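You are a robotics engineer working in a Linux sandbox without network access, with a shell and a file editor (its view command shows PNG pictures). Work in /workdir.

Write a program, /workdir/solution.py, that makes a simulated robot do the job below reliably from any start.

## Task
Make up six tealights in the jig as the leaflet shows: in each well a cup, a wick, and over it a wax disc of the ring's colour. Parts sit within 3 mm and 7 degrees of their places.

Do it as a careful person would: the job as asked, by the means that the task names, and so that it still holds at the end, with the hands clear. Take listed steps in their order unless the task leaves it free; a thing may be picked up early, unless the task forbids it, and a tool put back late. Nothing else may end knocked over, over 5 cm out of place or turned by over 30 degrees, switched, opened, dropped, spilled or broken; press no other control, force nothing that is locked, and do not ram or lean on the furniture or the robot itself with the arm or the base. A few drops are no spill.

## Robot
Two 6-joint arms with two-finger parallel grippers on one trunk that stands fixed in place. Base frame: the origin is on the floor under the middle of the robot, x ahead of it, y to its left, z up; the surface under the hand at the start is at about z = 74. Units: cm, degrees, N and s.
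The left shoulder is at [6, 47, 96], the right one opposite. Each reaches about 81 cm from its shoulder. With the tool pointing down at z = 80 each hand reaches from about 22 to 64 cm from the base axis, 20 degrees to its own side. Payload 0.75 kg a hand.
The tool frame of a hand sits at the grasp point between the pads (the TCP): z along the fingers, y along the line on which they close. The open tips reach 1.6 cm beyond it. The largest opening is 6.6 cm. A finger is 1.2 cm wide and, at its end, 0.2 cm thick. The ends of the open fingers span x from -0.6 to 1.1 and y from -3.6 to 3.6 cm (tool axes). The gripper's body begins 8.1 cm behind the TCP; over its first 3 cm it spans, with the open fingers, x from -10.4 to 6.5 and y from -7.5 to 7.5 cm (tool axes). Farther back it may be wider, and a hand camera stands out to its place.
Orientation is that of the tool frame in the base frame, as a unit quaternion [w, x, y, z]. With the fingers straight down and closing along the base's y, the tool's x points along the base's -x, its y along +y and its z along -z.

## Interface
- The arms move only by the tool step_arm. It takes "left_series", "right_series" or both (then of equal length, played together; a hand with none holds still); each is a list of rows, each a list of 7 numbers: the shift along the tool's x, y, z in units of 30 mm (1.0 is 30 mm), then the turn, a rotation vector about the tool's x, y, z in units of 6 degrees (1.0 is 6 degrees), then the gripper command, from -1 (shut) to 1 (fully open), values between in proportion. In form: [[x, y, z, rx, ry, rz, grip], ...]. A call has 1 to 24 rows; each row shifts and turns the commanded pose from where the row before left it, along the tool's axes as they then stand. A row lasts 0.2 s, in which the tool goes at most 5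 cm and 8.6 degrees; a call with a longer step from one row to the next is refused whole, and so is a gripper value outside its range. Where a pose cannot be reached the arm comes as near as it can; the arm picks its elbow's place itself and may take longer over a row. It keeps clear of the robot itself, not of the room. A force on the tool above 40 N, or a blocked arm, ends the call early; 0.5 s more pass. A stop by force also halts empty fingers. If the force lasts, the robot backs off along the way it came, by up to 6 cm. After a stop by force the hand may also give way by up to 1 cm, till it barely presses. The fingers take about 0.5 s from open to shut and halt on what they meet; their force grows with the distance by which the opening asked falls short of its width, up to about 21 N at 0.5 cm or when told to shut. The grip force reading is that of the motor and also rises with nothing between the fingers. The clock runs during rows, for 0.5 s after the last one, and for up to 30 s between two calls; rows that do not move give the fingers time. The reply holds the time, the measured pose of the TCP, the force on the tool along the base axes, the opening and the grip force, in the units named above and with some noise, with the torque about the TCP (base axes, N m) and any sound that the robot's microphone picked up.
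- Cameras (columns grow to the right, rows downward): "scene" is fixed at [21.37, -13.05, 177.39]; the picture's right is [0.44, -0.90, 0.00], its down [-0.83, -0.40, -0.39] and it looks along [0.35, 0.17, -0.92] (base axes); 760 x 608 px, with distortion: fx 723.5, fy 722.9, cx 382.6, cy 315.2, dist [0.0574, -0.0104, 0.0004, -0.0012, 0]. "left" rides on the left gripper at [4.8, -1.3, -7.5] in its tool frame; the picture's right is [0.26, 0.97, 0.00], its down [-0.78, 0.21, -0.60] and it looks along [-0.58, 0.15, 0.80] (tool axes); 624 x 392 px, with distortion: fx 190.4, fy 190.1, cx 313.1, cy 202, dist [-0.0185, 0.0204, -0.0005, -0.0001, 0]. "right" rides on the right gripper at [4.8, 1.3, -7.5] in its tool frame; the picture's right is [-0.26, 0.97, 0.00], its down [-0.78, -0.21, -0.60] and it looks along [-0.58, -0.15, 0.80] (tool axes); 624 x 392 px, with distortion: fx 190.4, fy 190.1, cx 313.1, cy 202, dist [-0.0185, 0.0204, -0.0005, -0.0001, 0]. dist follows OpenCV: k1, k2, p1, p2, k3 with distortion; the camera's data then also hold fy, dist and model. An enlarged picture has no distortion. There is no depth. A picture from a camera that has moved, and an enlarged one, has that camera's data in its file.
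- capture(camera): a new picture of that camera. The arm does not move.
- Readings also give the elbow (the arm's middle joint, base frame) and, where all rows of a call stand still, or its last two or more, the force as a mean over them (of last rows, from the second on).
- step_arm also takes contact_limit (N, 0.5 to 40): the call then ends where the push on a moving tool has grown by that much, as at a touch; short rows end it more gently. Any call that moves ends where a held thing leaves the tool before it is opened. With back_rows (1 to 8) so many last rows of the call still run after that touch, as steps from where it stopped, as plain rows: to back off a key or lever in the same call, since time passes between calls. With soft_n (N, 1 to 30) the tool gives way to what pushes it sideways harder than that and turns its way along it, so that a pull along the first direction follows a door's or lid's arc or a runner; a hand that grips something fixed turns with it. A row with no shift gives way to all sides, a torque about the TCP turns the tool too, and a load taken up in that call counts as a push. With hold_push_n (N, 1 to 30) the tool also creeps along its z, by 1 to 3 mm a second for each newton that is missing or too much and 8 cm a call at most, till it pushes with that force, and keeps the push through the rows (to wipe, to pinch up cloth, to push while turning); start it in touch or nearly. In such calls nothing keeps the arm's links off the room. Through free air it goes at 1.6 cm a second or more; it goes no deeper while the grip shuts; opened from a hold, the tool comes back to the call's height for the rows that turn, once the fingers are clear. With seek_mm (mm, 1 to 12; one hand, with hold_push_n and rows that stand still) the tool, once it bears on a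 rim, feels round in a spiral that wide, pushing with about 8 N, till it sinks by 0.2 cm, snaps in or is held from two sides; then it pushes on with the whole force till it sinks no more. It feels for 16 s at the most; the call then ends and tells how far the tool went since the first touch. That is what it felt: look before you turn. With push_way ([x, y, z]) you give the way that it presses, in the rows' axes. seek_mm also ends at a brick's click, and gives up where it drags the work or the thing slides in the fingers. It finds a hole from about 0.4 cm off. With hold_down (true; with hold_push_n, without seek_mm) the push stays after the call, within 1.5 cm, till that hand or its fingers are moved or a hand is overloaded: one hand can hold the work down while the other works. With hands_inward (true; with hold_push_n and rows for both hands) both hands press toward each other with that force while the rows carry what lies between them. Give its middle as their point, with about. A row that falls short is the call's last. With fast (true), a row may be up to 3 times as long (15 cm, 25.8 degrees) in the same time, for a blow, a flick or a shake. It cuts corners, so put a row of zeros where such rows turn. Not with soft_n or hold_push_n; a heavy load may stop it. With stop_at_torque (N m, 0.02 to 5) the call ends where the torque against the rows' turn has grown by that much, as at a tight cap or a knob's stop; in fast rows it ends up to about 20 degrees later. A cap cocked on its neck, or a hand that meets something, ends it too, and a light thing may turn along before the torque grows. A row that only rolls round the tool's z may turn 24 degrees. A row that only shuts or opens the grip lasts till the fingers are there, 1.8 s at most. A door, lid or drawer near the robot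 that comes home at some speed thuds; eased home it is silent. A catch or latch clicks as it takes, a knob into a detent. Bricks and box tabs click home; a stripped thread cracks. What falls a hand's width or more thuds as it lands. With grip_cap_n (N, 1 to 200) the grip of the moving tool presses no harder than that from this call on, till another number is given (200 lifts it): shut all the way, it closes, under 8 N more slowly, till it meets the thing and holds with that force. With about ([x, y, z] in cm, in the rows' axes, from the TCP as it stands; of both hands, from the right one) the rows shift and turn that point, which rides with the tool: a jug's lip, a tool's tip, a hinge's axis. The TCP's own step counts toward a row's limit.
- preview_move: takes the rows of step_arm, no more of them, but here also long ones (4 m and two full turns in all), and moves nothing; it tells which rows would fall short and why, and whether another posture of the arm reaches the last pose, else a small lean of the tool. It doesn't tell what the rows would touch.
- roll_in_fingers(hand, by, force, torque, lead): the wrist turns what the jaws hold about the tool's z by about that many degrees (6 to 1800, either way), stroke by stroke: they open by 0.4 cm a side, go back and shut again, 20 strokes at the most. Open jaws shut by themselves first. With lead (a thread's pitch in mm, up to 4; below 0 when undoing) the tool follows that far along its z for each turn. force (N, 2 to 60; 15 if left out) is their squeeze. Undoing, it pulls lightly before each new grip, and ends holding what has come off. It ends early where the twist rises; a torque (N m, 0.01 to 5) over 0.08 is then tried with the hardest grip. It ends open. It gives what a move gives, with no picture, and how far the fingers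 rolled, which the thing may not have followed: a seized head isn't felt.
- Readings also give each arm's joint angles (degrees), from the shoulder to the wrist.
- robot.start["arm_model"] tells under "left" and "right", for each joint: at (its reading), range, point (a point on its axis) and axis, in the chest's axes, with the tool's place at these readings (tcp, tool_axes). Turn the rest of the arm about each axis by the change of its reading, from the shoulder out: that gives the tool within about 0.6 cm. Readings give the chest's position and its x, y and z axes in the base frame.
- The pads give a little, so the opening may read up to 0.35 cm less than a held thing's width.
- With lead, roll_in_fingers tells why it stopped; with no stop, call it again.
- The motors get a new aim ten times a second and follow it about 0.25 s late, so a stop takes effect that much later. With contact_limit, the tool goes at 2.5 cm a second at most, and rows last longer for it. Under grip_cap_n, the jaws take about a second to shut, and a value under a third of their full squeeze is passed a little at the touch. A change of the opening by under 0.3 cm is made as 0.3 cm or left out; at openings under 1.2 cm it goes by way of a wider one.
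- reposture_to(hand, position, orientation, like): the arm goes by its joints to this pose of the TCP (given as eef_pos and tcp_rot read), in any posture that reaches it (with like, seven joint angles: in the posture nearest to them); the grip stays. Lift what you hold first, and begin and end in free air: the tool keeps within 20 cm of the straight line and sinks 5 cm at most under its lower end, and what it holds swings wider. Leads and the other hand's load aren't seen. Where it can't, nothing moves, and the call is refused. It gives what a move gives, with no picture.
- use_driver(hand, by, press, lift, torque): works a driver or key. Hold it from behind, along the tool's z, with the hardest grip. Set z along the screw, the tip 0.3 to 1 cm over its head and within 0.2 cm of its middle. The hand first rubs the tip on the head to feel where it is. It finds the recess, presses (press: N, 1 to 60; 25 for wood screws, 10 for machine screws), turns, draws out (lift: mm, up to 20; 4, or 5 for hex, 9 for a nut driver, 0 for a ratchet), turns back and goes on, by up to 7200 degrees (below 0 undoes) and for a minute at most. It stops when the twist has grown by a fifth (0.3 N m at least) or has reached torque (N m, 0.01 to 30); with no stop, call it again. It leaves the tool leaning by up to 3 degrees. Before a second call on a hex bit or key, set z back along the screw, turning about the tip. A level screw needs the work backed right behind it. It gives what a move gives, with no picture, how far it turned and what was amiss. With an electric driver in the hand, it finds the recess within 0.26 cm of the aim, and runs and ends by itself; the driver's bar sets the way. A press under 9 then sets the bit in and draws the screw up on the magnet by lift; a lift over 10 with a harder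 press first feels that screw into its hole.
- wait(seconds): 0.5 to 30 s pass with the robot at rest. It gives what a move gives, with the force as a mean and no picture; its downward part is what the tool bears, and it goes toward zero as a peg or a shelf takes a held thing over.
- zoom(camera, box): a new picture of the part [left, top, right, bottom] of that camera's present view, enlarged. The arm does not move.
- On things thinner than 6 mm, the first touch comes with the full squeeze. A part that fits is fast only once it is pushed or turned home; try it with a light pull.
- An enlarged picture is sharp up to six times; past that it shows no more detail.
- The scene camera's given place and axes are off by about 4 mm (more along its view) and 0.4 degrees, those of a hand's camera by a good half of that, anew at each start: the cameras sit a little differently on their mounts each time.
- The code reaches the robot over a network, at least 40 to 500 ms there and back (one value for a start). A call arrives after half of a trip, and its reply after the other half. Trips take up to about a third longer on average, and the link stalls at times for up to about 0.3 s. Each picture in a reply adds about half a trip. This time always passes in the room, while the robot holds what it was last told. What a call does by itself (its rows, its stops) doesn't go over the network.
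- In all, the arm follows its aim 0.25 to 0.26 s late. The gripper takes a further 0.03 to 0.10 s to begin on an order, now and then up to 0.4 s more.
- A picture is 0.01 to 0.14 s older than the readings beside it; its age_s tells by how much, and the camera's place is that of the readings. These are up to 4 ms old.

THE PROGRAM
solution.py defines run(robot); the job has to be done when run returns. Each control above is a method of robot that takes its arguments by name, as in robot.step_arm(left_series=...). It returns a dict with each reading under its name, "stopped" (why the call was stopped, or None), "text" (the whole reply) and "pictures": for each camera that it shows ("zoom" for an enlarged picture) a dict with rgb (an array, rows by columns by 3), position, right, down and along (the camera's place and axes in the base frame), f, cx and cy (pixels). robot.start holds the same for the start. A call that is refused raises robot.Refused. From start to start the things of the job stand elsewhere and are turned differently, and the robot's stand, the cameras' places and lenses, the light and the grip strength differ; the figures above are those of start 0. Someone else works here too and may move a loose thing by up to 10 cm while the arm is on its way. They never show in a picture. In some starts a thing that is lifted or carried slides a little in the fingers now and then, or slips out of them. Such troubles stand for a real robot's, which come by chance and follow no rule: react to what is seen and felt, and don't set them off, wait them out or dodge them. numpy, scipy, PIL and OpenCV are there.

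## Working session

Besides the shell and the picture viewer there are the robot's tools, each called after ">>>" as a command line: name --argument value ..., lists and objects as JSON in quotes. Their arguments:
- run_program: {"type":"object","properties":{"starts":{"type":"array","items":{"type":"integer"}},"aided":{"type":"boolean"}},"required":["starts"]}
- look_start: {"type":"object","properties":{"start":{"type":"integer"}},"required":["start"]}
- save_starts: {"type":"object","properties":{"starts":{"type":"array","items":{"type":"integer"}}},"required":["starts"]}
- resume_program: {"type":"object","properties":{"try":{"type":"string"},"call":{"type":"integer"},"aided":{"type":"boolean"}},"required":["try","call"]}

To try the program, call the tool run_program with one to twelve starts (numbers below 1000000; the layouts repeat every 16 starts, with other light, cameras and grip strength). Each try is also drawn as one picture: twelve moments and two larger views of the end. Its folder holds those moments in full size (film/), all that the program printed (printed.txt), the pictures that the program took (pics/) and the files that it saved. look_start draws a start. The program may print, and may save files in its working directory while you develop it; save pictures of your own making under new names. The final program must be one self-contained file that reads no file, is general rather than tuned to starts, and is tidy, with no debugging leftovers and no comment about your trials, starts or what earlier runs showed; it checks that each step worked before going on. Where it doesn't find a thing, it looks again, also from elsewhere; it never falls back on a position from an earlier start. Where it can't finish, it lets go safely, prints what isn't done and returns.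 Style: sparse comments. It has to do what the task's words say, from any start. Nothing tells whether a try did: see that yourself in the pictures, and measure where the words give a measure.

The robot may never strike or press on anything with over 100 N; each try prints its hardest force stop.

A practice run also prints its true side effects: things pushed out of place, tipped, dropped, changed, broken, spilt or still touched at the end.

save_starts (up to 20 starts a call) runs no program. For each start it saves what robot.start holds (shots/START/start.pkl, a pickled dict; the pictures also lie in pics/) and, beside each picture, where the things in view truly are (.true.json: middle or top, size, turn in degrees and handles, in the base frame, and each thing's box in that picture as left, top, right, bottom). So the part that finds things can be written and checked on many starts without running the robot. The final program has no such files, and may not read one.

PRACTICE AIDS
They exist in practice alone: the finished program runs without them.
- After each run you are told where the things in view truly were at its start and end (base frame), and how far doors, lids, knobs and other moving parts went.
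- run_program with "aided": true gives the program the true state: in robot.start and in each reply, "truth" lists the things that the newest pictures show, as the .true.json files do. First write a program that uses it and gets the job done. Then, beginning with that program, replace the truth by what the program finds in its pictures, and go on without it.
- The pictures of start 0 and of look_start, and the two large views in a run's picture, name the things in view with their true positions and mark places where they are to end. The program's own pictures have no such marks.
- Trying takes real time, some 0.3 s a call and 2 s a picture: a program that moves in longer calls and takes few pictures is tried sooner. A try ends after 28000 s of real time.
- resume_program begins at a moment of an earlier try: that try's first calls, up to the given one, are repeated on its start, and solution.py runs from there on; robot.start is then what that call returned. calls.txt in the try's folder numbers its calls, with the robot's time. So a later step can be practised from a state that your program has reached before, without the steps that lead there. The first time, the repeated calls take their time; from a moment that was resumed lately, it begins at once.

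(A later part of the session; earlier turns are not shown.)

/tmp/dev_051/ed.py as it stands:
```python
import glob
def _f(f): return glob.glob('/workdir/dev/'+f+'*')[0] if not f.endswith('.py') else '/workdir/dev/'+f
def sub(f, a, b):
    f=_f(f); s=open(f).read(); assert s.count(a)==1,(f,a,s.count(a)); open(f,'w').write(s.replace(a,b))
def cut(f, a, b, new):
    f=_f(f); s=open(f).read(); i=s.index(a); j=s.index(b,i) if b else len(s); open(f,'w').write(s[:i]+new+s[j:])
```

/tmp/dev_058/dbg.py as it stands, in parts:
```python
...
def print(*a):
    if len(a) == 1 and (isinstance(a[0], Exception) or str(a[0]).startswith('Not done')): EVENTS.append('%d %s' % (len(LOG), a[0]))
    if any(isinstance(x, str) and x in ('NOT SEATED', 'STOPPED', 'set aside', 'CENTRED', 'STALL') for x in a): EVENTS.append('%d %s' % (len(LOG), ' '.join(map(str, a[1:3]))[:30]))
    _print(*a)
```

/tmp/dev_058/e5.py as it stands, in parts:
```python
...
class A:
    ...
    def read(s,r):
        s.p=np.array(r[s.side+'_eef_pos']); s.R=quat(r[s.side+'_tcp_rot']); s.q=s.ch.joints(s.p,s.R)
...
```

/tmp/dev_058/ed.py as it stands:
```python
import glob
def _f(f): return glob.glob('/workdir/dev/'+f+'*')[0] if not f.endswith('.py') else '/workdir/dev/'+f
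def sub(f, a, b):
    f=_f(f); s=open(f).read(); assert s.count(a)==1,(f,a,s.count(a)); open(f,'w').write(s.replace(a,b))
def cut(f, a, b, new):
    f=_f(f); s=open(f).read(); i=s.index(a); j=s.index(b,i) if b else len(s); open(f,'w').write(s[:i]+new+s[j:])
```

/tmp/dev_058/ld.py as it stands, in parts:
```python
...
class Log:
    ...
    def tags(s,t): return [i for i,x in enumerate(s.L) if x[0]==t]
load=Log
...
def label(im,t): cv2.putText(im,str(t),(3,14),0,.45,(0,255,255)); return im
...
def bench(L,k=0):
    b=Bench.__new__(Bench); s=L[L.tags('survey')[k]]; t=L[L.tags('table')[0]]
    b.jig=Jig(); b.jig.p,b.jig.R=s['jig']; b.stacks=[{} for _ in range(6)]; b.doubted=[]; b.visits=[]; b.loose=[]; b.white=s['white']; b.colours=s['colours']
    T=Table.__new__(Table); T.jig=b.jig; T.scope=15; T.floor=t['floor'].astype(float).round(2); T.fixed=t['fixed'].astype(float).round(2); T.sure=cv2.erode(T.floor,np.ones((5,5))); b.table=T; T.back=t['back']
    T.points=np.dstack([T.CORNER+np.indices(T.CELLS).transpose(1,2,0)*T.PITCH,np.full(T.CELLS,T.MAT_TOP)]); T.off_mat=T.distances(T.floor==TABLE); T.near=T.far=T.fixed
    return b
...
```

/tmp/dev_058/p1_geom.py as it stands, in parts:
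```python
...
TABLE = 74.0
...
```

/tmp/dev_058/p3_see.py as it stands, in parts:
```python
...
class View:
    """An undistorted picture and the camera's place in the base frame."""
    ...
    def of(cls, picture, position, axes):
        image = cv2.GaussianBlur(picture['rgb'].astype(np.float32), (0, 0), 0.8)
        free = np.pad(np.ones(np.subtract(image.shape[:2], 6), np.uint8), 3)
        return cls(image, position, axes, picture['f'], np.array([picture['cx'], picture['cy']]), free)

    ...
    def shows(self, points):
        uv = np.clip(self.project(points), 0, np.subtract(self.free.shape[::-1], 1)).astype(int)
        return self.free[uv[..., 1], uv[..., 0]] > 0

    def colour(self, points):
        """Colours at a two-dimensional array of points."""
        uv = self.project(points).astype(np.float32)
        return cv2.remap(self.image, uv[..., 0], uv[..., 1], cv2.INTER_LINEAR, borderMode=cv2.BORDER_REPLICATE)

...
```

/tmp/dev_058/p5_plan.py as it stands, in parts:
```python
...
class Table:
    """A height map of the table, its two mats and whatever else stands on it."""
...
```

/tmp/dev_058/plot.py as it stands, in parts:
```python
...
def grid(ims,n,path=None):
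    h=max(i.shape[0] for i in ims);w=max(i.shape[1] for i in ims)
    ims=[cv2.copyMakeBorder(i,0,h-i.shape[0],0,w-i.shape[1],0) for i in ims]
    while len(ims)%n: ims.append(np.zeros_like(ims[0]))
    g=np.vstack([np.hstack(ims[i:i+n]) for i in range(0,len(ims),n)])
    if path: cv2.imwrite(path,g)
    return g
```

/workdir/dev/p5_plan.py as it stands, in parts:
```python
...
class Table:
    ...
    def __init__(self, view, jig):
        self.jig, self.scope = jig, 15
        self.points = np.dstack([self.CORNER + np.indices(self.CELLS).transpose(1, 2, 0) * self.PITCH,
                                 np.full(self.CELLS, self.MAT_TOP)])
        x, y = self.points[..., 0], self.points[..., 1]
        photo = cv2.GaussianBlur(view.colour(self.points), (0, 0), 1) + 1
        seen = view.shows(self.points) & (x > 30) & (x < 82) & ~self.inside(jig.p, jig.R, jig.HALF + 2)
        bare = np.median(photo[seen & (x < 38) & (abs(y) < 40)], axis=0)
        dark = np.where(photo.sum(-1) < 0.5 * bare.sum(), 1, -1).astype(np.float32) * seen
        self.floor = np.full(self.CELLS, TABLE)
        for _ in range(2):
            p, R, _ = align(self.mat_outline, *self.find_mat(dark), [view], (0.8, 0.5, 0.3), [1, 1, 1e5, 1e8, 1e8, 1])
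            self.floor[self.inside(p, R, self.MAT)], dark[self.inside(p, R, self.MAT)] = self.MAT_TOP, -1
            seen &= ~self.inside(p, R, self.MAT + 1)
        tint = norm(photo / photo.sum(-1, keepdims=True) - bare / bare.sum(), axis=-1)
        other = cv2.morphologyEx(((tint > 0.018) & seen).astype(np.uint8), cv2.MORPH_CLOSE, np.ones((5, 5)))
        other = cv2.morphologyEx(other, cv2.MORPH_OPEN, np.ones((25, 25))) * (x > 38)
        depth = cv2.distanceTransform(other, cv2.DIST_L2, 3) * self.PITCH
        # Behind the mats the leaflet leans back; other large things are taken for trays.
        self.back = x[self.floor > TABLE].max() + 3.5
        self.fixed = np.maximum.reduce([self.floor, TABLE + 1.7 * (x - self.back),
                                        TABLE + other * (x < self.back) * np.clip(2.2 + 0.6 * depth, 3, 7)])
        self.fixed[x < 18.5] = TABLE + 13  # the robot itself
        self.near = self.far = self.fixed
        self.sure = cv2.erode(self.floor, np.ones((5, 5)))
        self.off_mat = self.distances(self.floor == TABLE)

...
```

```bash
cd /workdir && ls shots | head -30; python3 - <<'E'
import json
for s in range(16):
    T=json.load(open(f'/workdir/shots/{s}/pics/000_scene.true.json'))['things']
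    for t in T:
        if not any(k in t['name'] for k in ('cup','wick','disc')): print(s,{k:v for k,v in t.items() if k!='box'})
E
```

```text
0
1
10
11
12
13
14
15
2
3
4
5
6
7
8
9
0 {'name': 'tealight jig', 'centre': [51.5, 10.4, 75.1], 'size': [20.4, 13.8, 2.2], 'yaw': 149.0, 'tilt': 0, 'foot_top_z': [74.0, 76.2]}
1 {'name': 'tealight jig', 'centre': [53.5, 3.0, 75.1], 'size': [20.4, 13.8, 2.2], 'yaw': -90.0, 'tilt': 0, 'foot_top_z': [74.0, 76.2]}
2 {'name': 'tealight jig', 'centre': [53.5, -2.0, 75.1], 'size': [20.4, 13.8, 2.2], 'yaw': -90.0, 'tilt': 0, 'foot_top_z': [74.0, 76.2]}
3 {'name': 'tealight jig', 'centre': [56.7, -4.0, 75.1], 'size': [20.4, 13.8, 2.2], 'yaw': 180.0, 'tilt': 0, 'foot_top_z': [74.0, 76.2]}
4 {'name': 'tealight jig', 'centre': [46.2, -2.8, 75.1], 'size': [20.4, 13.8, 2.2], 'yaw': -2.0, 'tilt': 0, 'foot_top_z': [74.0, 76.2]}
5 {'name': 'tealight jig', 'centre': [46.5, 0.7, 75.1], 'size': [20.4, 13.8, 2.2], 'yaw': 5.0, 'tilt': 0, 'foot_top_z': [74.0, 76.2]}
6 {'name': 'tealight jig', 'centre': [58.6, -3.3, 75.1], 'size': [20.4, 13.8, 2.2], 'yaw': 164.0, 'tilt': 0, 'foot_top_z': [74.0, 76.2]}
7 {'name': 'tealight jig', 'centre': [53.5, -2.0, 75.1], 'size': [20.4, 13.8, 2.2], 'yaw': -90.0, 'tilt': 0, 'foot_top_z': [74.0, 76.2]}
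8 {'name': 'tealight jig', 'centre': [48.5, 4.8, 75.1], 'size': [20.4, 13.8, 2.2], 'yaw': 139.0, 'tilt': 0, 'foot_top_z': [74.0, 76.2]}
9 {'name': 'tealight jig', 'centre': [49.8, -3.2, 75.1], 'size': [20.4, 13.8, 2.2], 'yaw': -98.0, 'tilt': 0, 'foot_top_z': [74.0, 76.2]}
10 {'name': 'tealight jig', 'centre': [57.7, -7.4, 75.1], 'size': [20.4, 13.8, 2.2], 'yaw': -176.0, 'tilt': 0, 'foot_top_z': [74.0, 76.2]}
11 {'name': 'tealight jig', 'centre': [46.9, 4.4, 75.1], 'size': [20.4, 13.8, 2.2], 'yaw': -84.0, 'tilt': 0, 'foot_top_z': [74.0, 76.2]}
12 {'name': 'tealight jig', 'centre': [48.7, 5.0, 75.1], 'size': [20.4, 13.8, 2.2], 'yaw': 9.0, 'tilt': 0, 'foot_top_z': [74.0, 76.2]}
13 {'name': 'tealight jig', 'centre': [51.4, 2.4, 75.1], 'size': [20.4, 13.8, 2.2], 'yaw': 165.0, 'tilt': 0, 'foot_top_z': [74.0, 76.2]}
14 {'name': 'tealight jig', 'centre': [49.7, 6.1, 75.1], 'size': [20.4, 13.8, 2.2], 'yaw': -5.0, 'tilt': 0, 'foot_top_z': [74.0, 76.2]}
15 {'name': 'tealight jig', 'centre': [48.3, 9.3, 75.1], 'size': [20.4, 13.8, 2.2], 'yaw': 10.0, 'tilt': 0, 'foot_top_z': [74.0, 76.2]}
```

```bash
cd /workdir && ls runs/058_start77* ; ls runs/058_start77/pics | head -3; cat dev/p2_arm.py
```

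```text
calls.txt
film
film.png
log.pkl
pics
printed.txt
solution.py
000_left.json
000_left.png
000_right.json


# ---------------------------------------------------------------- arms

# Cross-sections of a finger in the tool frame, from its tip back.
FINGER = np.array([[[x, y, z] for x in xs for y in ys] for z, xs, ys in (
    (1.6, (-0.6, 0.75), (0, 0.25)), (-4, (-1.7, 1.9), (0.2, 2.8)), (-7, (-2.3, 3), (0.3, 3)))])
OPEN = 6.6


def past_fingers(view, p, R, width):
    for side, piece in product((-1, 1), (FINGER[:2], FINGER[1:])):
        view = view.without(p + (piece.reshape(-1, 3) + [0, width / 2, 0]) * [1, side, 1] @ R.T, 0.06)
    return replace(view, tool=(p, R))


class Stopped(Exception):
    """A move ended early."""


class Arm:
    """One arm, with a fitted model of where its hand truly is and of the friction in its joints."""

    PRIOR = np.r_[rad([2.5] * 6 + [0.1, 2, 2, 2, 2, 0.1]), [0.5] * 3, rad([0.3] * 3), [0.2] * 3, rad([0.3] * 3)]
    LAG = rad([[-0.17, -0.74, -0.1, -0.13, -0.3, -0.15], [0.17, 0.16, 0.56, 0.13, 0.15, 0.15]])
    LAG_PER_CM = rad([[0, 0.021, 0, 0.08, 0.04, 0], [0, 0.051, 0, 0.08, 0.04, 0]])

    def __init__(self, robot, side):
        self.robot, self.side, self.outward = robot, side, 1 if side == 'left' else -1
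        self.chain = Chain(robot.start['arm_model'][side], np.round(robot.start['chest position'], 1))
        self.fault, self.sightings = np.zeros(24), []
        self.extra_lag, self.way = np.zeros((2, 6)), np.zeros(6, int)
        self.read(robot.start)
        self.lose_step()
        self.opening, self.lens = OPEN, robot.start['pictures'][side]
        p, R = self.chain.pose(self.q)
        self.mount = R.T @ (self.lens['position'] - p), R.T @ camera_axes(self.lens)
        self.sight = past_fingers(View.of(self.lens, *self.mount), np.zeros(3), np.eye(3), OPEN)

    def read(self, reply):
        R = Rotation.from_quat(np.roll(reply[self.side + '_tcp_rot'], -1)).as_matrix()
        self.q = self.chain.joints(np.array(reply[self.side + '_eef_pos']), R)
        self.width, self.posture = reply[self.side + '_width'], list(reply[self.side + '_joint angles'])
        return reply

    def pose(self, q=None, fault=None):
        """The true pose of the tool: joint offsets, sag under the hand's weight and a shift of the base."""
        q, x = self.q if q is None else q, self.fault if fault is None else fault
        p, R = self.chain.pose(q + x[:6] - x[6:12] * self.chain.levers(q, 13)[..., 2, :] / 30)
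        base = turn(x[15:18])
        return (p - self.chain.shoulder) @ base.T + self.chain.shoulder + x[12:15], base @ R

    def camera(self, q=None, fault=None):
        x = self.fault if fault is None else fault
        p, R = self.pose(q, x)
        return p + R @ (self.mount[0] + x[18:21]), R @ turn(x[21:24]) @ self.mount[1]

    def solve(self, p, R):
        """The readings at which the tool truly has this pose."""
        q = goal = self.chain.joints(p, R)
        for _ in range(4):
            q = q + wrap(goal - self.chain.joints(*self.pose(q)))
        return q

    def reaches(self, points, R):
        return self.chain.margin(self.solve(points, np.tile(R, (len(points), 1, 1)))) > -2

    def within_reach(self, p, R):
        """The point, drawn toward the shoulder as far as it takes to reach it."""
        points = p + np.arange(20)[:, None] * unit((self.chain.shoulder - p) * [1, 1, 0])
        return points[np.argmax(self.reaches(points, R))]

    def calibrate(self):
        q, position, axes = (np.array(column) for column in zip(*self.sightings))

        def misfit(x):
            p, R = self.camera(q, x)
            spin = rotvec(R @ np.swapaxes(axes, 1, 2))
            shift = p - position + np.cross(spin, 12 * axes[..., 2])
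            return np.r_[shift.ravel() / 0.03, spin.ravel() / rad(0.08), x / self.PRIOR]

        self.fault = least_squares(misfit, self.fault, x_scale=self.PRIOR, loss='soft_l1', f_scale=2).x

    def look(self, points=None):
        """A hand-camera picture, enlarged on the given points."""
        box = frame(self.lens, *self.camera(), points)
        picture = self.robot.zoom(camera=self.side, box=box)['pictures']['zoom']
        R = camera_axes(picture) @ self.mount[1].T
        self.q = self.chain.joints(picture['position'] - R @ self.mount[0], R)
        return past_fingers(View.of(picture, *self.camera()), *self.pose(), self.width)

    def lag(self, q):
        """How far each joint trails its command, going down and going up."""
        return self.LAG + self.LAG_PER_CM * self.chain.levers(q, 13)[2] + self.extra_lag

    def lose_step(self):
        self.aim, self.command, self.sent, self.in_step = self.q, self.q, self.chain.pose(self.q), False

    def sync(self):
        """Make the robot's commanded pose equal to the one kept here. Only for free air."""
        command = self.q + self.lag(self.q).mean(0)
        p, R = self.chain.pose(command)
        orientation = np.roll(Rotation.from_matrix(R).as_quat(), 1)
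        try:
            self.read(self.robot.reposture_to(hand=self.side, position=p.tolist(), orientation=orientation.tolist(),
                                              like=self.posture))
        except self.robot.Refused:
            return
        self.aim, self.command, self.sent, self.in_step = self.q, command, (p, R), True

    def send(self, commands, **options):
        rows, (p, R) = [], self.sent
        for command in commands:
            there, turned = self.chain.pose(command)
            angle = max(norm(rotvec(R.T @ turned)), *abs(command - self.command))
            count = int(max(norm(there - p) / 4.6, deg(angle) / 8)) + 1
            for there, turned in zip(*self.chain.pose(np.linspace(self.command, command, count + 1)[1:])):
                shift, spin = np.round(R.T @ (there - p), 2), np.round(deg(rotvec(R.T @ turned)), 2)
                rows.append([*shift / 3, *spin / 6, self.opening / 3.3 - 1])
                p, R = p + R @ shift, R @ turn(rad(spin))
            self.command, self.sent = command, (p, R)
        for batch in np.array_split(np.array(rows), (len(rows) + 23) // 24):
            reply = self.read(self.robot.step_arm(**{self.side + '_series': batch.tolist()}, **options))
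            if reply['stopped'] or 'out of reach' in reply['text']:
                self.lose_step()
                raise Stopped(reply['stopped'] or f'the {self.side} hand fell short')

    def follow(self, path, learn=True, **options):
        """Run through joint readings, leading each moving joint by its friction."""
        commands, start = [], self.q
        for q in path:
            moving, lag = abs(q - self.aim) > 1e-5, self.lag(q)
            self.way = np.where(moving, q > self.aim, self.way)
            lead = np.where(moving, lag[self.way, range(6)], lag.mean(0))
            if not commands:
                commands.append(self.aim + 0.7 * lead + 0.3 * lag.mean(0))
            commands.append(q + lead)
            self.aim = q
        self.send(commands + commands[-1:], **options)
        if learn:
            moved = moving & ((self.q - start) * (2 * self.way - 1) > rad(0.5))
            self.extra_lag[self.way, range(6)] += 0.25 * moved * np.clip(self.aim - self.q, -0.008, 0.008)

    def move(self, points, R, step=2.0, **options):
        """Go straight to each point in turn."""
        path, (p0, R0) = [], self.pose(self.aim)
        for p in np.reshape(points, (-1, 3)):
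            spin = rotvec(R @ R0.T)
            share = eased(max(norm(p - p0) / step, deg(norm(spin)) / (2.5 * step)))
            path.extend(self.solve(p0 + share * (p - p0), turn(share * spin) @ R0))
            p0, R0 = p, R
        self.follow(path, **options)

    def raised(self, q, height):
        """The joint angles with the shoulder lifted till the TCP is at least that high."""
        for _ in range(2):
            lift = np.maximum(height - self.pose(q)[0][..., 2], 0) / self.chain.levers(q, 0)[..., 2, 1]
            q = q + lift[..., None] * np.eye(6)[1]
        return q

    def sweep(self, stops, step=3.5):
        """Turn the joints evenly from stop to stop, without letting the tool dip."""
        if not self.in_step:
            self.sync()
        path, start = [], self.aim
        for stop in stops:
            p, R = self.pose(np.linspace(start, stop, 20))
            length = norm(np.diff(p, axis=0), axis=1).sum()
            spin = deg(norm(rotvec(R[1:] @ np.swapaxes(R[:-1], 1, 2)), axis=1)).sum()
            share = eased(max(length / step, spin / (2 * step)))
            q = self.raised(start + share * (stop - start), p[0, 2] + share[:, 0] * (p[-1, 2] - p[0, 2]))
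            path.extend(self.raised(q, self.pose(q)[0][:, 2] + 2 * np.maximum(0.3 - self.chain.clearance(q), 0)))
            start = stop
        self.follow(path)

    def travel(self, p, R, height=84.0):
        """Rise to the height, swing round and come down on the pose."""
        ends = self.aim, self.solve(p, R)
        self.sweep([self.raised(q, height) for q in ends if self.pose(q)[0][2] < height - 0.3] + [ends[1]])

    def settle(self, p, sideways, upward, tries, point=np.zeros(3), keep_pressing=False):
        """Nudge the joints till a point of the tool is at p. The shoulder sticks badly on its way up."""
        tolerance, push = np.array([sideways, sideways, upward]), np.zeros((2, 6))
        masks = [np.r_[mask, 0] for mask in np.ndindex(2, 2, 2, 2, 2) if 0 < sum(mask) < 4]
        for attempt in range(tries + 1):
            tcp, R = self.pose()
            miss, self.aim = (p - tcp - R @ point) / tolerance, self.q
            last = attempt == tries or max(norm(miss[:2]), abs(miss[2])) < 1
            if attempt == tries and norm(miss * tolerance) > 0.15 and not keep_pressing:
                self.send([self.q + self.lag(self.q).mean(0)])
            if norm(miss * tolerance) > (1.5 if not last else 0.6 if keep_pressing else 0.2 + norm(tolerance)):
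                raise Stopped(f'the {self.side} hand is held up')
            if last:
                return
            J = self.chain.levers(self.q, -point[2]) / tolerance[:, None]
            steps = [np.clip(mask * np.linalg.lstsq(J * mask, miss, rcond=None)[0], -0.035, 0.035) for mask in masks]
            step = min(steps, key=lambda s: norm(J @ s - miss) + 0.25 * np.count_nonzero(s) + 1.5 * (s[1] > 0)
                       + 0.5 * deg(norm(s)))
            way, lag, self.aim = (step > 0).astype(int), self.lag(self.q), self.q + step
            self.send([self.aim + np.where(step, (lag + push)[way, range(6)], lag.mean(0))] * 2)
            short = (step != 0) * (self.aim - self.q)
            push[way, range(6)] += 0.6 * short + rad(0.04) * np.sign(step) * (short * step > 0.7 * step ** 2)
            push = np.clip(push, -0.012, 0.012)

    def arc(self, point):
        """How a point of the tool moves for each centimetre that the shoulder alone raises it."""
        lever = self.chain.levers(self.q, -point[2])[:, 1]
        return lever / lever[2]

    def dip(self, point, height):
        """Lower a point of the tool to that height, if it will go. Joints that are left at rest add no scatter."""
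        for attempt in range(4):
            p, R = self.pose()
            excess, self.aim = (p + R @ point)[2] - height, self.q
            if excess < 0.15 or attempt == 3:
                return excess < 0.15
            self.follow([self.q - excess / self.chain.levers(self.q, 0)[2, 1] * np.eye(6)[1]], learn=False)

    def fingers(self, opening, force=200):
        self.opening = opening
        self.send([self.command] * 2, grip_cap_n=force)

    def park(self):
        self.travel(*self.pose(self.chain.station(-self.outward * 66, 22, 98)), 88)
        self.sync()

    def come_round(self):
        """From far out to the side, fold in close to the base before swinging past the furniture there."""
        if self.outward * self.q[0] > rad(45):
            for bearing, radius, roll in ((90, 35, -90), (90, 11, -90), (0, 11, -90), (-20, 27, 0)):
                self.sweep([self.chain.station(self.outward * bearing, radius, 107, self.outward * roll)], 2.5)


def eased(count):
    """Shares of a way for about so many rows, slower at both ends."""
    t = np.linspace(0, 1, int(count * 1.25) + 3)[1:, None]
    return t - 0.6 * np.sin(2 * np.pi * t) / (2 * np.pi)
```

```bash
cd /workdir && cat > /tmp/v1.py <<'E'
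exec(open('/workdir/dev/ld.py').read())
ims=[]
for s in range(16):
    st=pickle.load(open(f'/workdir/shots/{s}/start.pkl','rb'))
    v=View.of(st['pictures']['scene'])
    P=np.dstack([np.array([14.,-62])+np.indices((400,620)).transpose(1,2,0)*0.2,np.full((400,620),74.)])
    im=(v.colour(P)*v.shows(P)[...,None])[::-1,::-1]
    im=np.ascontiguousarray((255*(np.clip(im,0,255)/255)**0.8).astype(np.uint8)[...,::-1])
    for x in (60,70,80): cv2.line(im,(0,int(399-(x-14)/.2)),(20,int(399-(x-14)/.2)),(0,0,255))
    ims.append(label(cv2.resize(im,None,fx=.75,fy=.75,interpolation=cv2.INTER_AREA),s))
grid(ims,4,'/tmp/a.png')
E
python3 /tmp/v1.py
```

```text
Traceback (most recent call last):
  File "/tmp/v1.py", line 5, in <module>
    v=View.of(st['pictures']['scene'])
TypeError: View.of() missing 2 required positional arguments: 'position' and 'axes'
```

View /tmp/a.png

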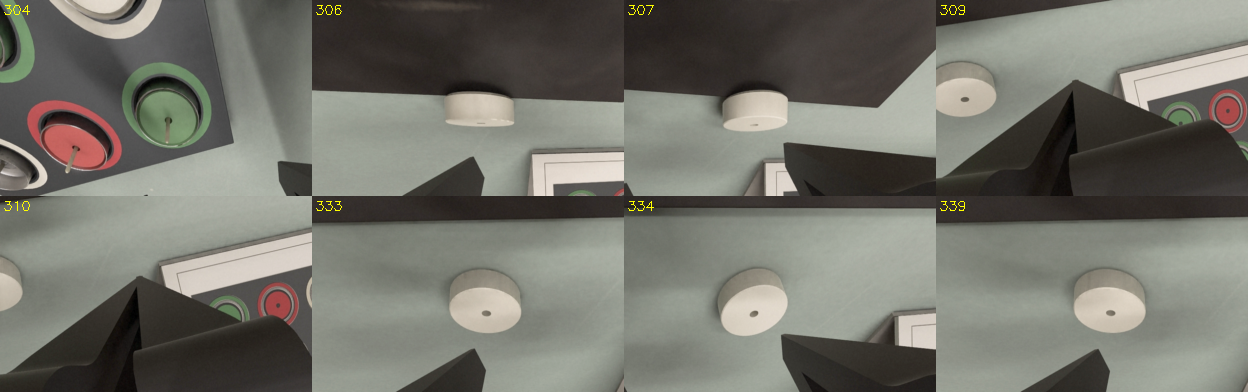

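```bash
cd /workdir && sed -i "s/v=View.of(st\['pictures'\]\['scene'\])/pic=st['pictures']['scene']; v=View.of(pic,np.array(pic['position']),camera_axes(pic))/" /tmp/v1.py && python3 /tmp/v1.py; cat dev/p3_see.py | sed -n 1,217p
```

```text
# ---------------------------------------------------------------- pictures

def camera_axes(picture):
    return Rotation.from_matrix(np.array([picture['right'], picture['down'], picture['along']]).T).as_matrix()


def frame(lens, position, axes, points):
    """The box in a camera's plain picture that holds the points."""
    size = np.array(lens['rgb'].shape[1::-1], float)
    if points is None:
        return [0.0, 0.0, *size.tolist()]
    X = (np.reshape(points, (-1, 3)) - position) @ axes
    uv = X[:, :2] / np.maximum(X[:, 2:], 1) * lens['f'] + [lens['cx'], lens['cy']]
    low, high = np.clip(uv.min(0), 0, size), np.clip(uv.max(0), 0, size)
    half = size / 2 * np.clip(((high - low) / size).max(), 1 / 6, 1)
    middle = np.clip((low + high) / 2, half, size - half)
    return np.r_[middle - half, middle + half].tolist()


def cube(centre, half):
    return centre + half * (np.indices((2, 2, 2)).reshape(3, -1).T * 2 - 1)


@dataclass
class View:
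    """An undistorted picture and the camera's place in the base frame."""
    image: np.ndarray
    position: np.ndarray
    axes: np.ndarray
    f: float
    centre: np.ndarray
    free: np.ndarray
    tool: tuple = None

    @classmethod
    def of(cls, picture, position, axes):
        image = cv2.GaussianBlur(picture['rgb'].astype(np.float32), (0, 0), 0.8)
        free = np.pad(np.ones(np.subtract(image.shape[:2], 6), np.uint8), 3)
        return cls(image, position, axes, picture['f'], np.array([picture['cx'], picture['cy']]), free)

    def without(self, corners, margin):
        """The view but for what lies behind a convex body."""
        hull = cv2.convexHull(np.clip(self.project(corners), -2e4, 2e4).round().astype(np.int32))
        border = int(2 * margin * self.f / norm(corners.mean(0) - self.position)) + 3
        free = cv2.fillConvexPoly(self.free.copy(), hull, 0)
        return replace(self, free=cv2.polylines(free, [hull], True, 0, border))

    def relative(self, p, R):
        return replace(self, position=R.T @ (self.position - p), axes=R.T @ self.axes)

    def project(self, points):
        X = (points - self.position) @ self.axes
        return X[..., :2] / np.maximum(X[..., 2:], 0.1) * self.f + self.centre

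    def shows(self, points):
        uv = np.clip(self.project(points), 0, np.subtract(self.free.shape[::-1], 1)).astype(int)
        return self.free[uv[..., 1], uv[..., 0]] > 0

    def colour(self, points):
        """Colours at a two-dimensional array of points."""
        uv = self.project(points).astype(np.float32)
        return cv2.remap(self.image, uv[..., 0], uv[..., 1], cv2.INTER_LINEAR, borderMode=cv2.BORDER_REPLICATE)

    def patch(self, centre, half, scale):
        """The view as a camera in the same place would see it, looking at the centre with so many pixels a cm."""
        ray, size = centre - self.position, int(half * scale)
        axes, f = swing(self.axes[:, 2], ray) @ self.axes, scale * norm(ray)
        pixels = np.indices((2 * size + 1,) * 2)[::-1].transpose(1, 2, 0) - size
        points = centre + pixels @ axes.T[:2] / scale
        sharp = self.image
        if self.f > 1.5 * f:
            sharp = cv2.GaussianBlur(sharp, (0, 0), 0.4 * self.f / f)
        uv = self.project(points).astype(np.float32)
        image = cv2.remap(sharp, uv[..., 0], uv[..., 1], cv2.INTER_LINEAR, borderMode=cv2.BORDER_REPLICATE)
        return View(image, self.position, axes, f, np.array([size, size]), self.shows(points).astype(np.uint8))

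    def grain(self):
        """The direction of the edges as a field of doubled angles, nearly regardless of their contrast."""
        root = np.sqrt(self.image + 10)
        gx, gy = (cv2.Sobel(root, cv2.CV_32F, *order, scale=1 / 8) for order in ((1, 0), (0, 1)))
        field = np.dstack([dot(gx, gx) - dot(gy, gy), 2 * dot(gx, gy)])
        return field / (norm(field, axis=-1, keepdims=True) + 0.02) * self.free[..., None]

    def expected_grain(self, points, tangents):
        along = self.project(points + 0.01 * tangents) - self.project(points)
        return -heading(2 * np.arctan2(along[:, 1], along[:, 0]))[:, :2]

    def ridges(self, width):
        """How much each pixel is paler or yellower than what lies to both sides of it, from 0 to 1."""
        red, _, blue = np.log(self.image + 5).transpose(2, 0, 1)
        brush = cv2.getStructuringElement(cv2.MORPH_ELLIPSE, (width, width))
        return np.clip(cv2.morphologyEx(3 * red - 2 * blue, cv2.MORPH_TOPHAT, brush) / 0.35, 0, 1) * self.free

    def edges(self, points, normals, span, polarity=None):
        """Offset along each normal to the best edge within the span, and that edge's contrast."""
        step = max(np.median(norm(points - self.position, axis=-1)) / self.f / 2, span / 16)
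        count = int(span / step) + 1
        t = np.arange(-count - 2, count + 3) * step
        profile = self.colour(points[:, None] + t[:, None] * normals[:, None])
        if polarity is None:
            contrast = norm(profile[:, 4:] - profile[:, :-4], axis=-1)
        else:
            value = profile[..., :2].max(-1)
            contrast = np.maximum((value[:, 4:] - value[:, :-4]) * polarity[:, None], 0)
        t = t[2:-2]
        peak = np.zeros_like(contrast)
        peak[:, 1:-1] = (contrast[:, 1:-1] >= contrast[:, 2:]) & (contrast[:, 1:-1] > contrast[:, :-2])
        merit = peak * contrast / (contrast + 25) * (1 - 0.4 * (t / t[-1]) ** 2)
        best, rows = np.clip(merit.argmax(1), 1, len(t) - 2), np.arange(len(points))
        a, b, c = contrast[rows, best - 1], contrast[rows, best], contrast[rows, best + 1]
        offset = t[best] + step * np.clip(0.5 * (a - c) / np.minimum(a - 2 * b + c, -1e-6), -0.5, 0.5)
        return offset, b * peak[rows, best] * self.shows(points)


def align(outline, p, R, views, spans, stiffness):
    """Move a thing's pose till its outline lies on the edges in the views. Also gives the share that matched."""
    p0, R0, stiffness = p, R, np.diag(stiffness)
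    for span in spans:
        slopes, offsets, weights = [], [], []
        for view in views:
            points, tangents, polarity = outline(p, R, view)
            if len(points):
                normals = unit(np.cross(points - view.position, tangents))
                offset, contrast = view.edges(points, normals, span, polarity)
                slopes.append(np.hstack([normals, np.cross(points - p, normals)]))
                offsets.append(offset)
                weights.append(np.clip((contrast - 5) / 15, 0, 1))
        if not slopes:
            return p, R, 0.0
        J, offset, weight = np.vstack(slopes), np.concatenate(offsets), np.concatenate(weights)
        drift, x = np.r_[p - p0, rotvec(R @ R0.T)], np.zeros(6)
        for scale in span * np.array([0.6, 0.3, 0.2, 0.15]):
            w = weight / (1 + ((offset - J @ x) / scale) ** 2) / span ** 2
            x = np.linalg.solve((J.T * w) @ J + stiffness, (J.T * w) @ offset - stiffness @ drift)
        p, R = p + x[:3], turn(x[3:]) @ R
    return p, R, float(np.mean(weight * np.exp(-((offset - J @ x) / (0.4 * span)) ** 2)))


class Scene:
    """The fixed camera."""

    def __init__(self, robot):
        self.robot, self.lens = robot, robot.start['pictures']['scene']
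        self.position, self.axes = np.array(self.lens['position'], float), camera_axes(self.lens)

    def look(self, points):
        reply = self.robot.zoom(camera='scene', box=frame(self.lens, self.position, self.axes, points))
        return View.of(reply['pictures']['zoom'], self.position, self.axes)

    def level(self, p, R, height):
        """Correct the camera's place so that a flat thing seen at this pose lies level at that height."""
        spin = swing(R[:, 2], UP)
        ray = spin @ (p - self.position)
        self.position, self.axes = self.position + ray * ((height - self.position[2]) / ray[2] - 1), spin @ self.axes
        return self.position + ray, spin @ R


# ---------------------------------------------------------------- the jig

class Jig:
    HALF = np.array([10.2, 6.9])
    TOP = TABLE + 2.2
    WELLS = np.array([[x, y, 0] for x in (-6.6, 0, 6.6) for y in (-3.3, 3.3)])
    RING, DEPTH = (2.2, 2.7), 0.65
    GYRATION, STEP = 6.5, 0.75

    def __init__(self):
        self.p, self.R = None, None

    @property
    def yaw(self):
        return np.arctan2(self.R[1, 0], self.R[0, 0])

    @property
    def wells(self):
        return self.p + self.WELLS @ self.R.T

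    def bounds(self, margin=0.0):
        return self.p + cube(0, np.r_[self.HALF - 0.8 + margin, 0]) @ self.R.T

    def outline(self, p, R, view):
        angle = np.linspace(0, 2 * np.pi, 48, endpoint=False)
        out, along = heading(angle) @ R.T, heading(angle + np.pi / 2) @ R.T
        points = (p + self.WELLS @ R.T)[:, None, None] + np.reshape(self.RING, (2, 1, 1)) * out
        tangents = np.broadcast_to(along, points.shape).reshape(-1, 3)
        polarity = np.broadcast_to([[1], [-1]], points.shape[:-1]).ravel()
        seen = view.shows(points).ravel()
        return points.reshape(-1, 3)[seen], tangents[seen], polarity[seen]

    def search(self, view, centre, reach, yaws):
        """The level pose near the centre at which six bright rings show best."""
        pitch, count = 0.15, int((reach + 11) / 0.15)
        grid = np.indices((2 * count + 1,) * 2).transpose(1, 2, 0) - count
        points = np.dstack([centre[:2] + grid * pitch, np.full(grid.shape[:2], self.TOP)])
        value = np.log(view.colour(points)[..., :2].max(-1) + 20)
        offsets = np.indices((47, 47)).transpose(1, 2, 0) - 23
        radius, sector = norm(offsets, axis=-1) * pitch, np.arctan2(offsets[..., 1], offsets[..., 0]) // (np.pi / 4) % 8
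        rings = 0
        for k in range(8):
            band, outside = (abs(radius - 2.45) < 0.17) & (sector == k), (abs(radius - 3.05) < 0.17) & (sector == k)
            rings += np.clip(cv2.filter2D(value, -1, band / band.sum() - outside / outside.sum()), -0.2, 0.4) / 3.2
        rings *= view.shows(points)
        inner = int(reach / pitch)
        scores = []
        for yaw in yaws:
            corners = np.round((self.WELLS @ about(2, yaw).T)[:, :2] / pitch).astype(int) + count - inner
            scores.append(np.mean([rings[i:i + 2 * inner + 1, j:j + 2 * inner + 1] for i, j in corners], 0))
        k, i, j = np.unravel_index(np.argmax(scores), np.shape(scores))
        return points[i + count - inner, j + count - inner], about(2, yaws[k]), scores[k][i, j]

    def fit(self, views, p, R, spans=(0.4, 0.25, 0.12, 0.06, 0.04), stiffness=(1, 1, 1, 400, 400, 100)):
        return align(self.outline, p, R, views, spans, stiffness)

    def place(self, p, R):
        self.p, self.R = p, about(2, np.arctan2(R[1, 0], R[0, 0]))
```

View /tmp/a.png

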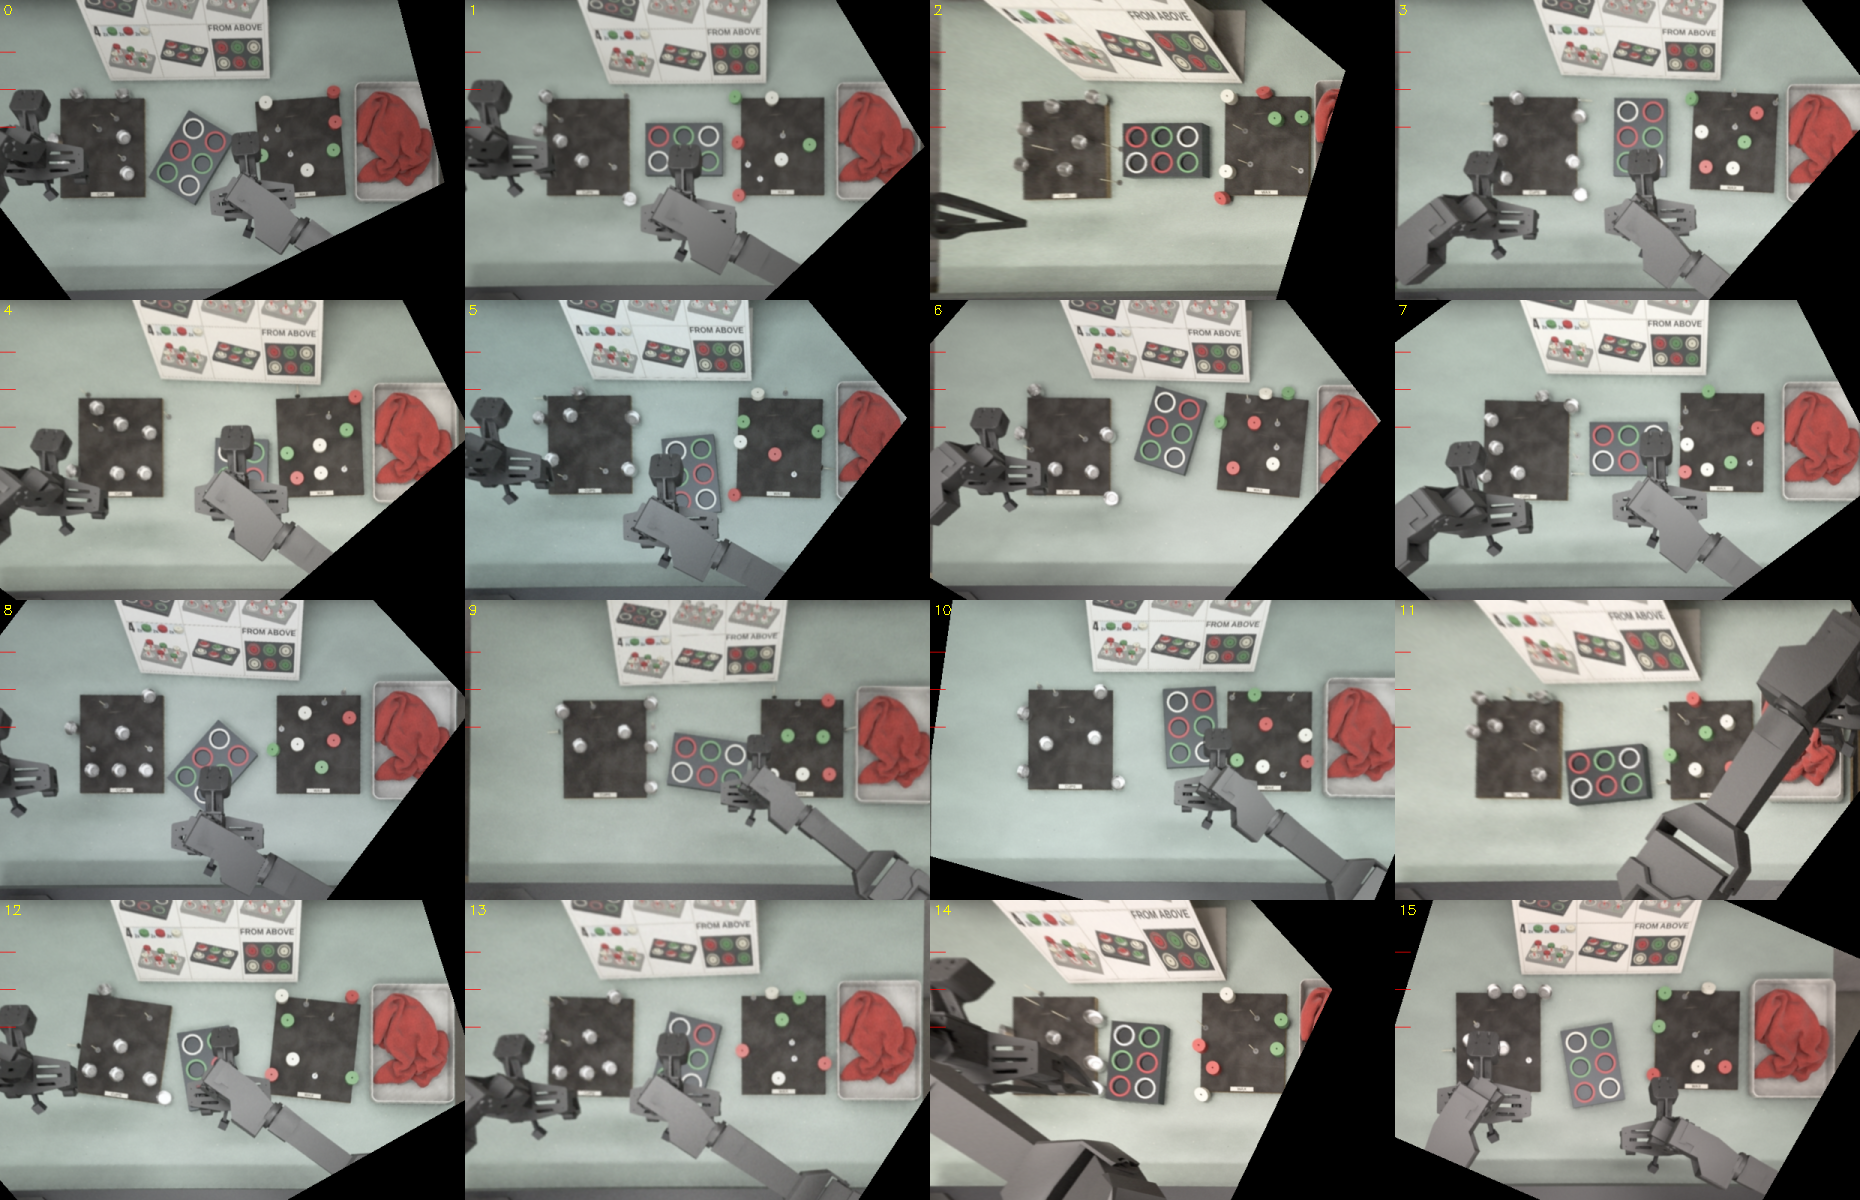

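```bash
cd /workdir && cat dev/dbg.py | head -120; ls runs | grep -E "^(058|044|041|040)" | tr '\n' ' '
```

```text
# ---- development only
import pickle, time, json
np.set_printoptions(precision=2, suppress=True, linewidth=200)
LOG = []; SENDS = []; QUIET = []
def pack(v):
    if isinstance(v, View): return ('view', cv2.imencode('.jpg', np.clip(v.image + .5, 0, 255).astype(np.uint8), [1, 97, cv2.IMWRITE_JPEG_SAMPLING_FACTOR, cv2.IMWRITE_JPEG_SAMPLING_FACTOR_444])[1], v.position, v.axes, v.f, v.centre, np.packbits(v.free))
    if isinstance(v, Part): return ('part', v.shape.name, v.p, v.R, v.score, v.colour, v.in_cup)
    if isinstance(v, list): return [pack(x) for x in v]
    return v
def keep(tag, **kw):
    LOG.append((tag, {k: pack(v) for k, v in kw.items()}))
def dump():
    keep('sends', s=tuple(SENDS))
    pickle.dump(LOG, open('log.pkl', 'wb'))
def say(*a):
    print('%4d %5.0f' % (len(LOG), NOW[0]), *[('%.2f' % x if isinstance(x, (float, np.floating)) else x) for x in a])
NOW = [0, None]; LAST = [None, None]
def wrapm(cls, name, after):
    f = getattr(cls, name)
    def g(self, *a, **k):
        r = f(self, *a, **k); after(self, r, *a, **k); return r
    setattr(cls, name, g)
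def _read(s, r, *a): NOW[0] = r.get('t', NOW[0]); NOW[1] = r
wrapm(Arm, 'read', _read)
wrapm(Arm, 'look', lambda s, v, *a: keep('look', v=v, side=s.side, tool=s.pose(), width=s.width, t=NOW[0]))
wrapm(Scene, 'look', lambda s, v, *a: keep('scene', v=v))
Part.__repr__ = lambda s: '<%s%s %s t%.0f@%.0f s%.2f>' % (s.colour[:1], s.shape.name, s.p, s.tilt, deg(np.arctan2(s.axis[1], s.axis[0])), s.score)
def truth(robot):
    return robot.capture(camera='scene').get('truth')
def trace():
    def ident(s, r, part, views, *a): say('  ident', r, 'hover %.2f' % s.table.hover(r)); keep('ident', part=r, prior=part, n=len(views))
    wrapm(Bench, 'identify', ident)
    fi = Job.inspect
    fl = locate
    def loc(held, views):
        LAST[1] = fl(held, views); return LAST[1]
    fr = refine
    def ref(*a, **k):
        LAST[0] = fr(*a, **k); return LAST[0]
    globals()['locate'], globals()['refine'] = loc, ref
    def insp(s, arm, *a):
        held = s.held; LAST[1] = None
        try: fi(s, arm, *a)
        finally:
            if LAST[1]: told(arm, held, LAST[1])
    def told(arm, held, r):
        say('  held', r.p, 'beta %.0f' % angle_between(r.axis, -UP), 'd', r.p - held.p, '%.1f deg' % angle_between(r.axis, held.axis), 's%.2f' % r.score, 'w', arm.width)
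        keep('held', part=r.carried(*arm.pose()), prior=held.carried(*arm.pose()))
    Job.inspect = insp
    def cg(s, r, arm, part, *a):
        w = r[2]; r = r[:2]; h = part.relative(*r); say('  grasp', arm.side, 'DIA' if part.shape is WICK and w > 1 else 'FACE' if part.shape is WICK and abs(h.axis[1]) > .7 else '', 'tilt %.0f beta %.0f' % (angle_between(r[1][:, 2], -UP), angle_between(h.axis, -UP)), h.p, 'q', deg(arm.solve(*r)).round(), 'room', s.table.room(r[0][None], r[1][None], (w, w + SPARE)))
    wrapm(Job, 'choose_grasp', cg)
    def st(s, r, p, *a, point=np.zeros(3), **k):
        if QUIET: return
        t, R = s.pose(); say('    settle', (10 * (t + R @ point - p)).round(1), a, NOW[1][s.side + '_ft_force'])
    wrapm(Arm, 'settle', st)
    fc = Bench.claim
    wrapm(Bench, 'in_seat', lambda s, r, *a: LAST.__setitem__(0, r))
    def sd(s, part, views):
        well = s.well_under(part); LAST[0] = None; seat = well is not None and s.seat(part.shape, well); r = fc(s, part, views); fit = LAST[0]
        if fit:
            say('SEATED' if r else 'NOT SEATED', well, fit, 'off', fit.middle - seat.middle); keep('claim', part=fit, ok=r)
        return r
    Bench.claim = sd
    def sv(s, r):
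        say('survey', s.jig.p, deg(s.jig.yaw), [int(sum(p.shape is h and p.score > .5 for p in s.loose)) for h in SHAPES], [len(s.lacking(h)) for h in SHAPES])
        keep('survey', loose=s.loose, jig=(s.jig.p, s.jig.R), colours=s.colours, white=s.white)
        if not any(t == 'table' for t, _ in LOG): keep('table', floor=s.table.floor.astype('f4'), fixed=s.table.fixed.astype('f4'), back=s.table.back)
    wrapm(Bench, 'survey', sv)
    fs = Arm.send
    def send(s, commands, **k):
        try: fs(s, commands, **k)
        except Stopped as e: say('STOPPED', e); raise
        finally: SENDS.append((len(LOG), s.side, len(commands), s.aim, s.command, s.q, s.lag(s.q), NOW[1][s.side + '_ft_force']))
    Arm.send = send
    wrapm(Job, 'unhook', lambda s, r, arm, *a: say('CENTRED', 'unhooked'))
    wrapm(Job, 'press_home', lambda s, r, arm, *a: say('CENTRED', 'pressed', SENDS[-2][-1]))
    fd = Arm.dip
    def dip(s, point, height):
        p, R = s.pose(); a = p + R @ point; arc = s.arc(point); n = len(SENDS); r = fd(s, point, height); p, R = s.pose(); b = p + R @ point
        say('DIP' if r else 'STALL', len(SENDS) - n, (10 * (b - a - arc * (b - a)[2])).round(1), 'depth %.2f' % (height + 0.4 - b[2]), NOW[1][s.side + '_ft_force'])
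        return r
    Arm.dip = dip
    def sa(s, r, arm): say('set aside')
    wrapm(Job, 'set_aside', sa)
    def stroked(s, r, arm, point, way, length, hooked):
        say('stroke', point, way[:2], length, hooked, 'from', s.jig.p, deg(s.jig.yaw))
    wrapm(Job, 'stroke', stroked)
    f = Bench.fit_jig
    def fj(s, view, p, R, extra=(), **k):
        r = f(s, view, p, R, extra, **k)
        if len(extra): say('  jig d', r[0] - p, '%.2f deg q%.2f' % (deg(rotvec(r[1] @ R.T)[2]), r[2]))
        return r
    Bench.fit_jig = fj
    def cal(s, r):
        q, position, axes = (np.array(c) for c in zip(*s.sightings)); p, R = s.camera(q); spin = rotvec(R @ np.swapaxes(axes, 1, 2))
        shift = p - position + np.cross(spin, 12 * axes[..., 2])
        say('cal', s.side, len(q), deg(q[-1]).round(), 'rms mm %.2f deg %.2f' % (10 * shift.std(), deg(spin.std())))
    wrapm(Arm, 'calibrate', cal)

def summary(job):
    print(' ' * 1900)
    print('t %.0f' % NOW[0], 'placed', len(job.placed), 'events:', '; '.join(EVENTS).replace('NOT SEATED', 'NS').replace('set aside', 'SA')[:600])
EVENTS = []
_print = print
def print(*a):
    if len(a) == 1 and (isinstance(a[0], Exception) or str(a[0]).startswith('Not done')): EVENTS.append('%d %s' % (len(LOG), a[0]))
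    if any(isinstance(x, str) and x in ('NOT SEATED', 'STOPPED', 'set aside', 'CENTRED', 'STALL') for x in a): EVENTS.append('%d %s' % (len(LOG), ' '.join(map(str, a[1:3]))[:30]))
    _print(*a)
040_start32 040_start33 040_start34 040_start36 040_start38 040_start39 040_start40 040_start41 040_start43 040_start44 040_start51 040_start53 041_start45 041_start46 041_start47 041_start52 041_start54 041_start57 041_start58 041_start60 041_start67 041_start69 044_start48 044_start49 044_start50 044_start55 044_start56 044_start59 044_start61 044_start62 044_start63 044_start68 044_start73 044_start83 058_start64 058_start65 058_start66 058_start70 058_start71 058_start72 058_start74 058_start75 058_start76 058_start77 058_start78 058_start79 
```

```bash
cd /workdir && cp -r dev /tmp/dev_058b && python3 - <<'E'
exec(open('dev/ed.py').read())
cut('p5_plan',"        depth = cv2.distanceTransform(other","        self.fixed[x < 18.5]",'''        depth = cv2.distanceTransform(other, cv2.DIST_L2, 3) * self.PITCH
        # Behind the mats the leaflet leans back; other large things are taken for trays.
        back = x[self.floor > TABLE].max() + 3.5
        foot = y[(other > 0) & (abs(x - back - 2.5) < 1) & (abs(y) < 36)]
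        beside = np.ptp(foot) > 30 and abs(y - (foot.min() + foot.max()) / 2) > np.ptp(foot) / 2 + 1 if len(foot) else 0
        self.fixed = np.maximum.reduce([self.floor, TABLE + np.where(beside, 0, 1.7) * (x - back),
                                        TABLE + other * (x < back) * np.clip(2.2 + 0.6 * depth, 3, 7)])
        self.back, self.other = back, other
''')
E
cat > /tmp/v2.py <<'E'
exec(open('/workdir/dev/ld.py').read())
from multiprocessing import Pool
def one(run):
    L=load(run); i=L.tags('scene')[2]; v=L[i]['v']; b=bench(L); 
    T=Table(v,b.jig)
    P=T.points.copy(); P[...,2]=74
    im=(v.colour(P)*v.shows(P)[...,None])
    im=np.ascontiguousarray((255*(np.clip(im,0,255)/255)**0.8).astype(np.uint8)[...,::-1])
    for m,c in (((T.fixed>75.5).astype(np.uint8),(0,0,255)),(T.other.astype(np.uint8),(255,0,0))):
        cs,_=cv2.findContours(m,cv2.RETR_LIST,cv2.CHAIN_APPROX_NONE); cv2.drawContours(im,cs,-1,c,2)
    return label(cv2.resize(np.ascontiguousarray(im[::-1,::-1][:250]),None,fx=.6,fy=.6,interpolation=cv2.INTER_AREA),run)
runs=sorted(os.path.basename(r) for r in glob.glob('/workdir/runs/0*') if os.path.basename(r)[:3] in ('058','044','041','040'))
with Pool(4) as p: ims=p.map(one,runs)
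grid(ims[:45],5,'/tmp/a.png')
E
python3 /tmp/v2.py
```

```text
(no output)
```

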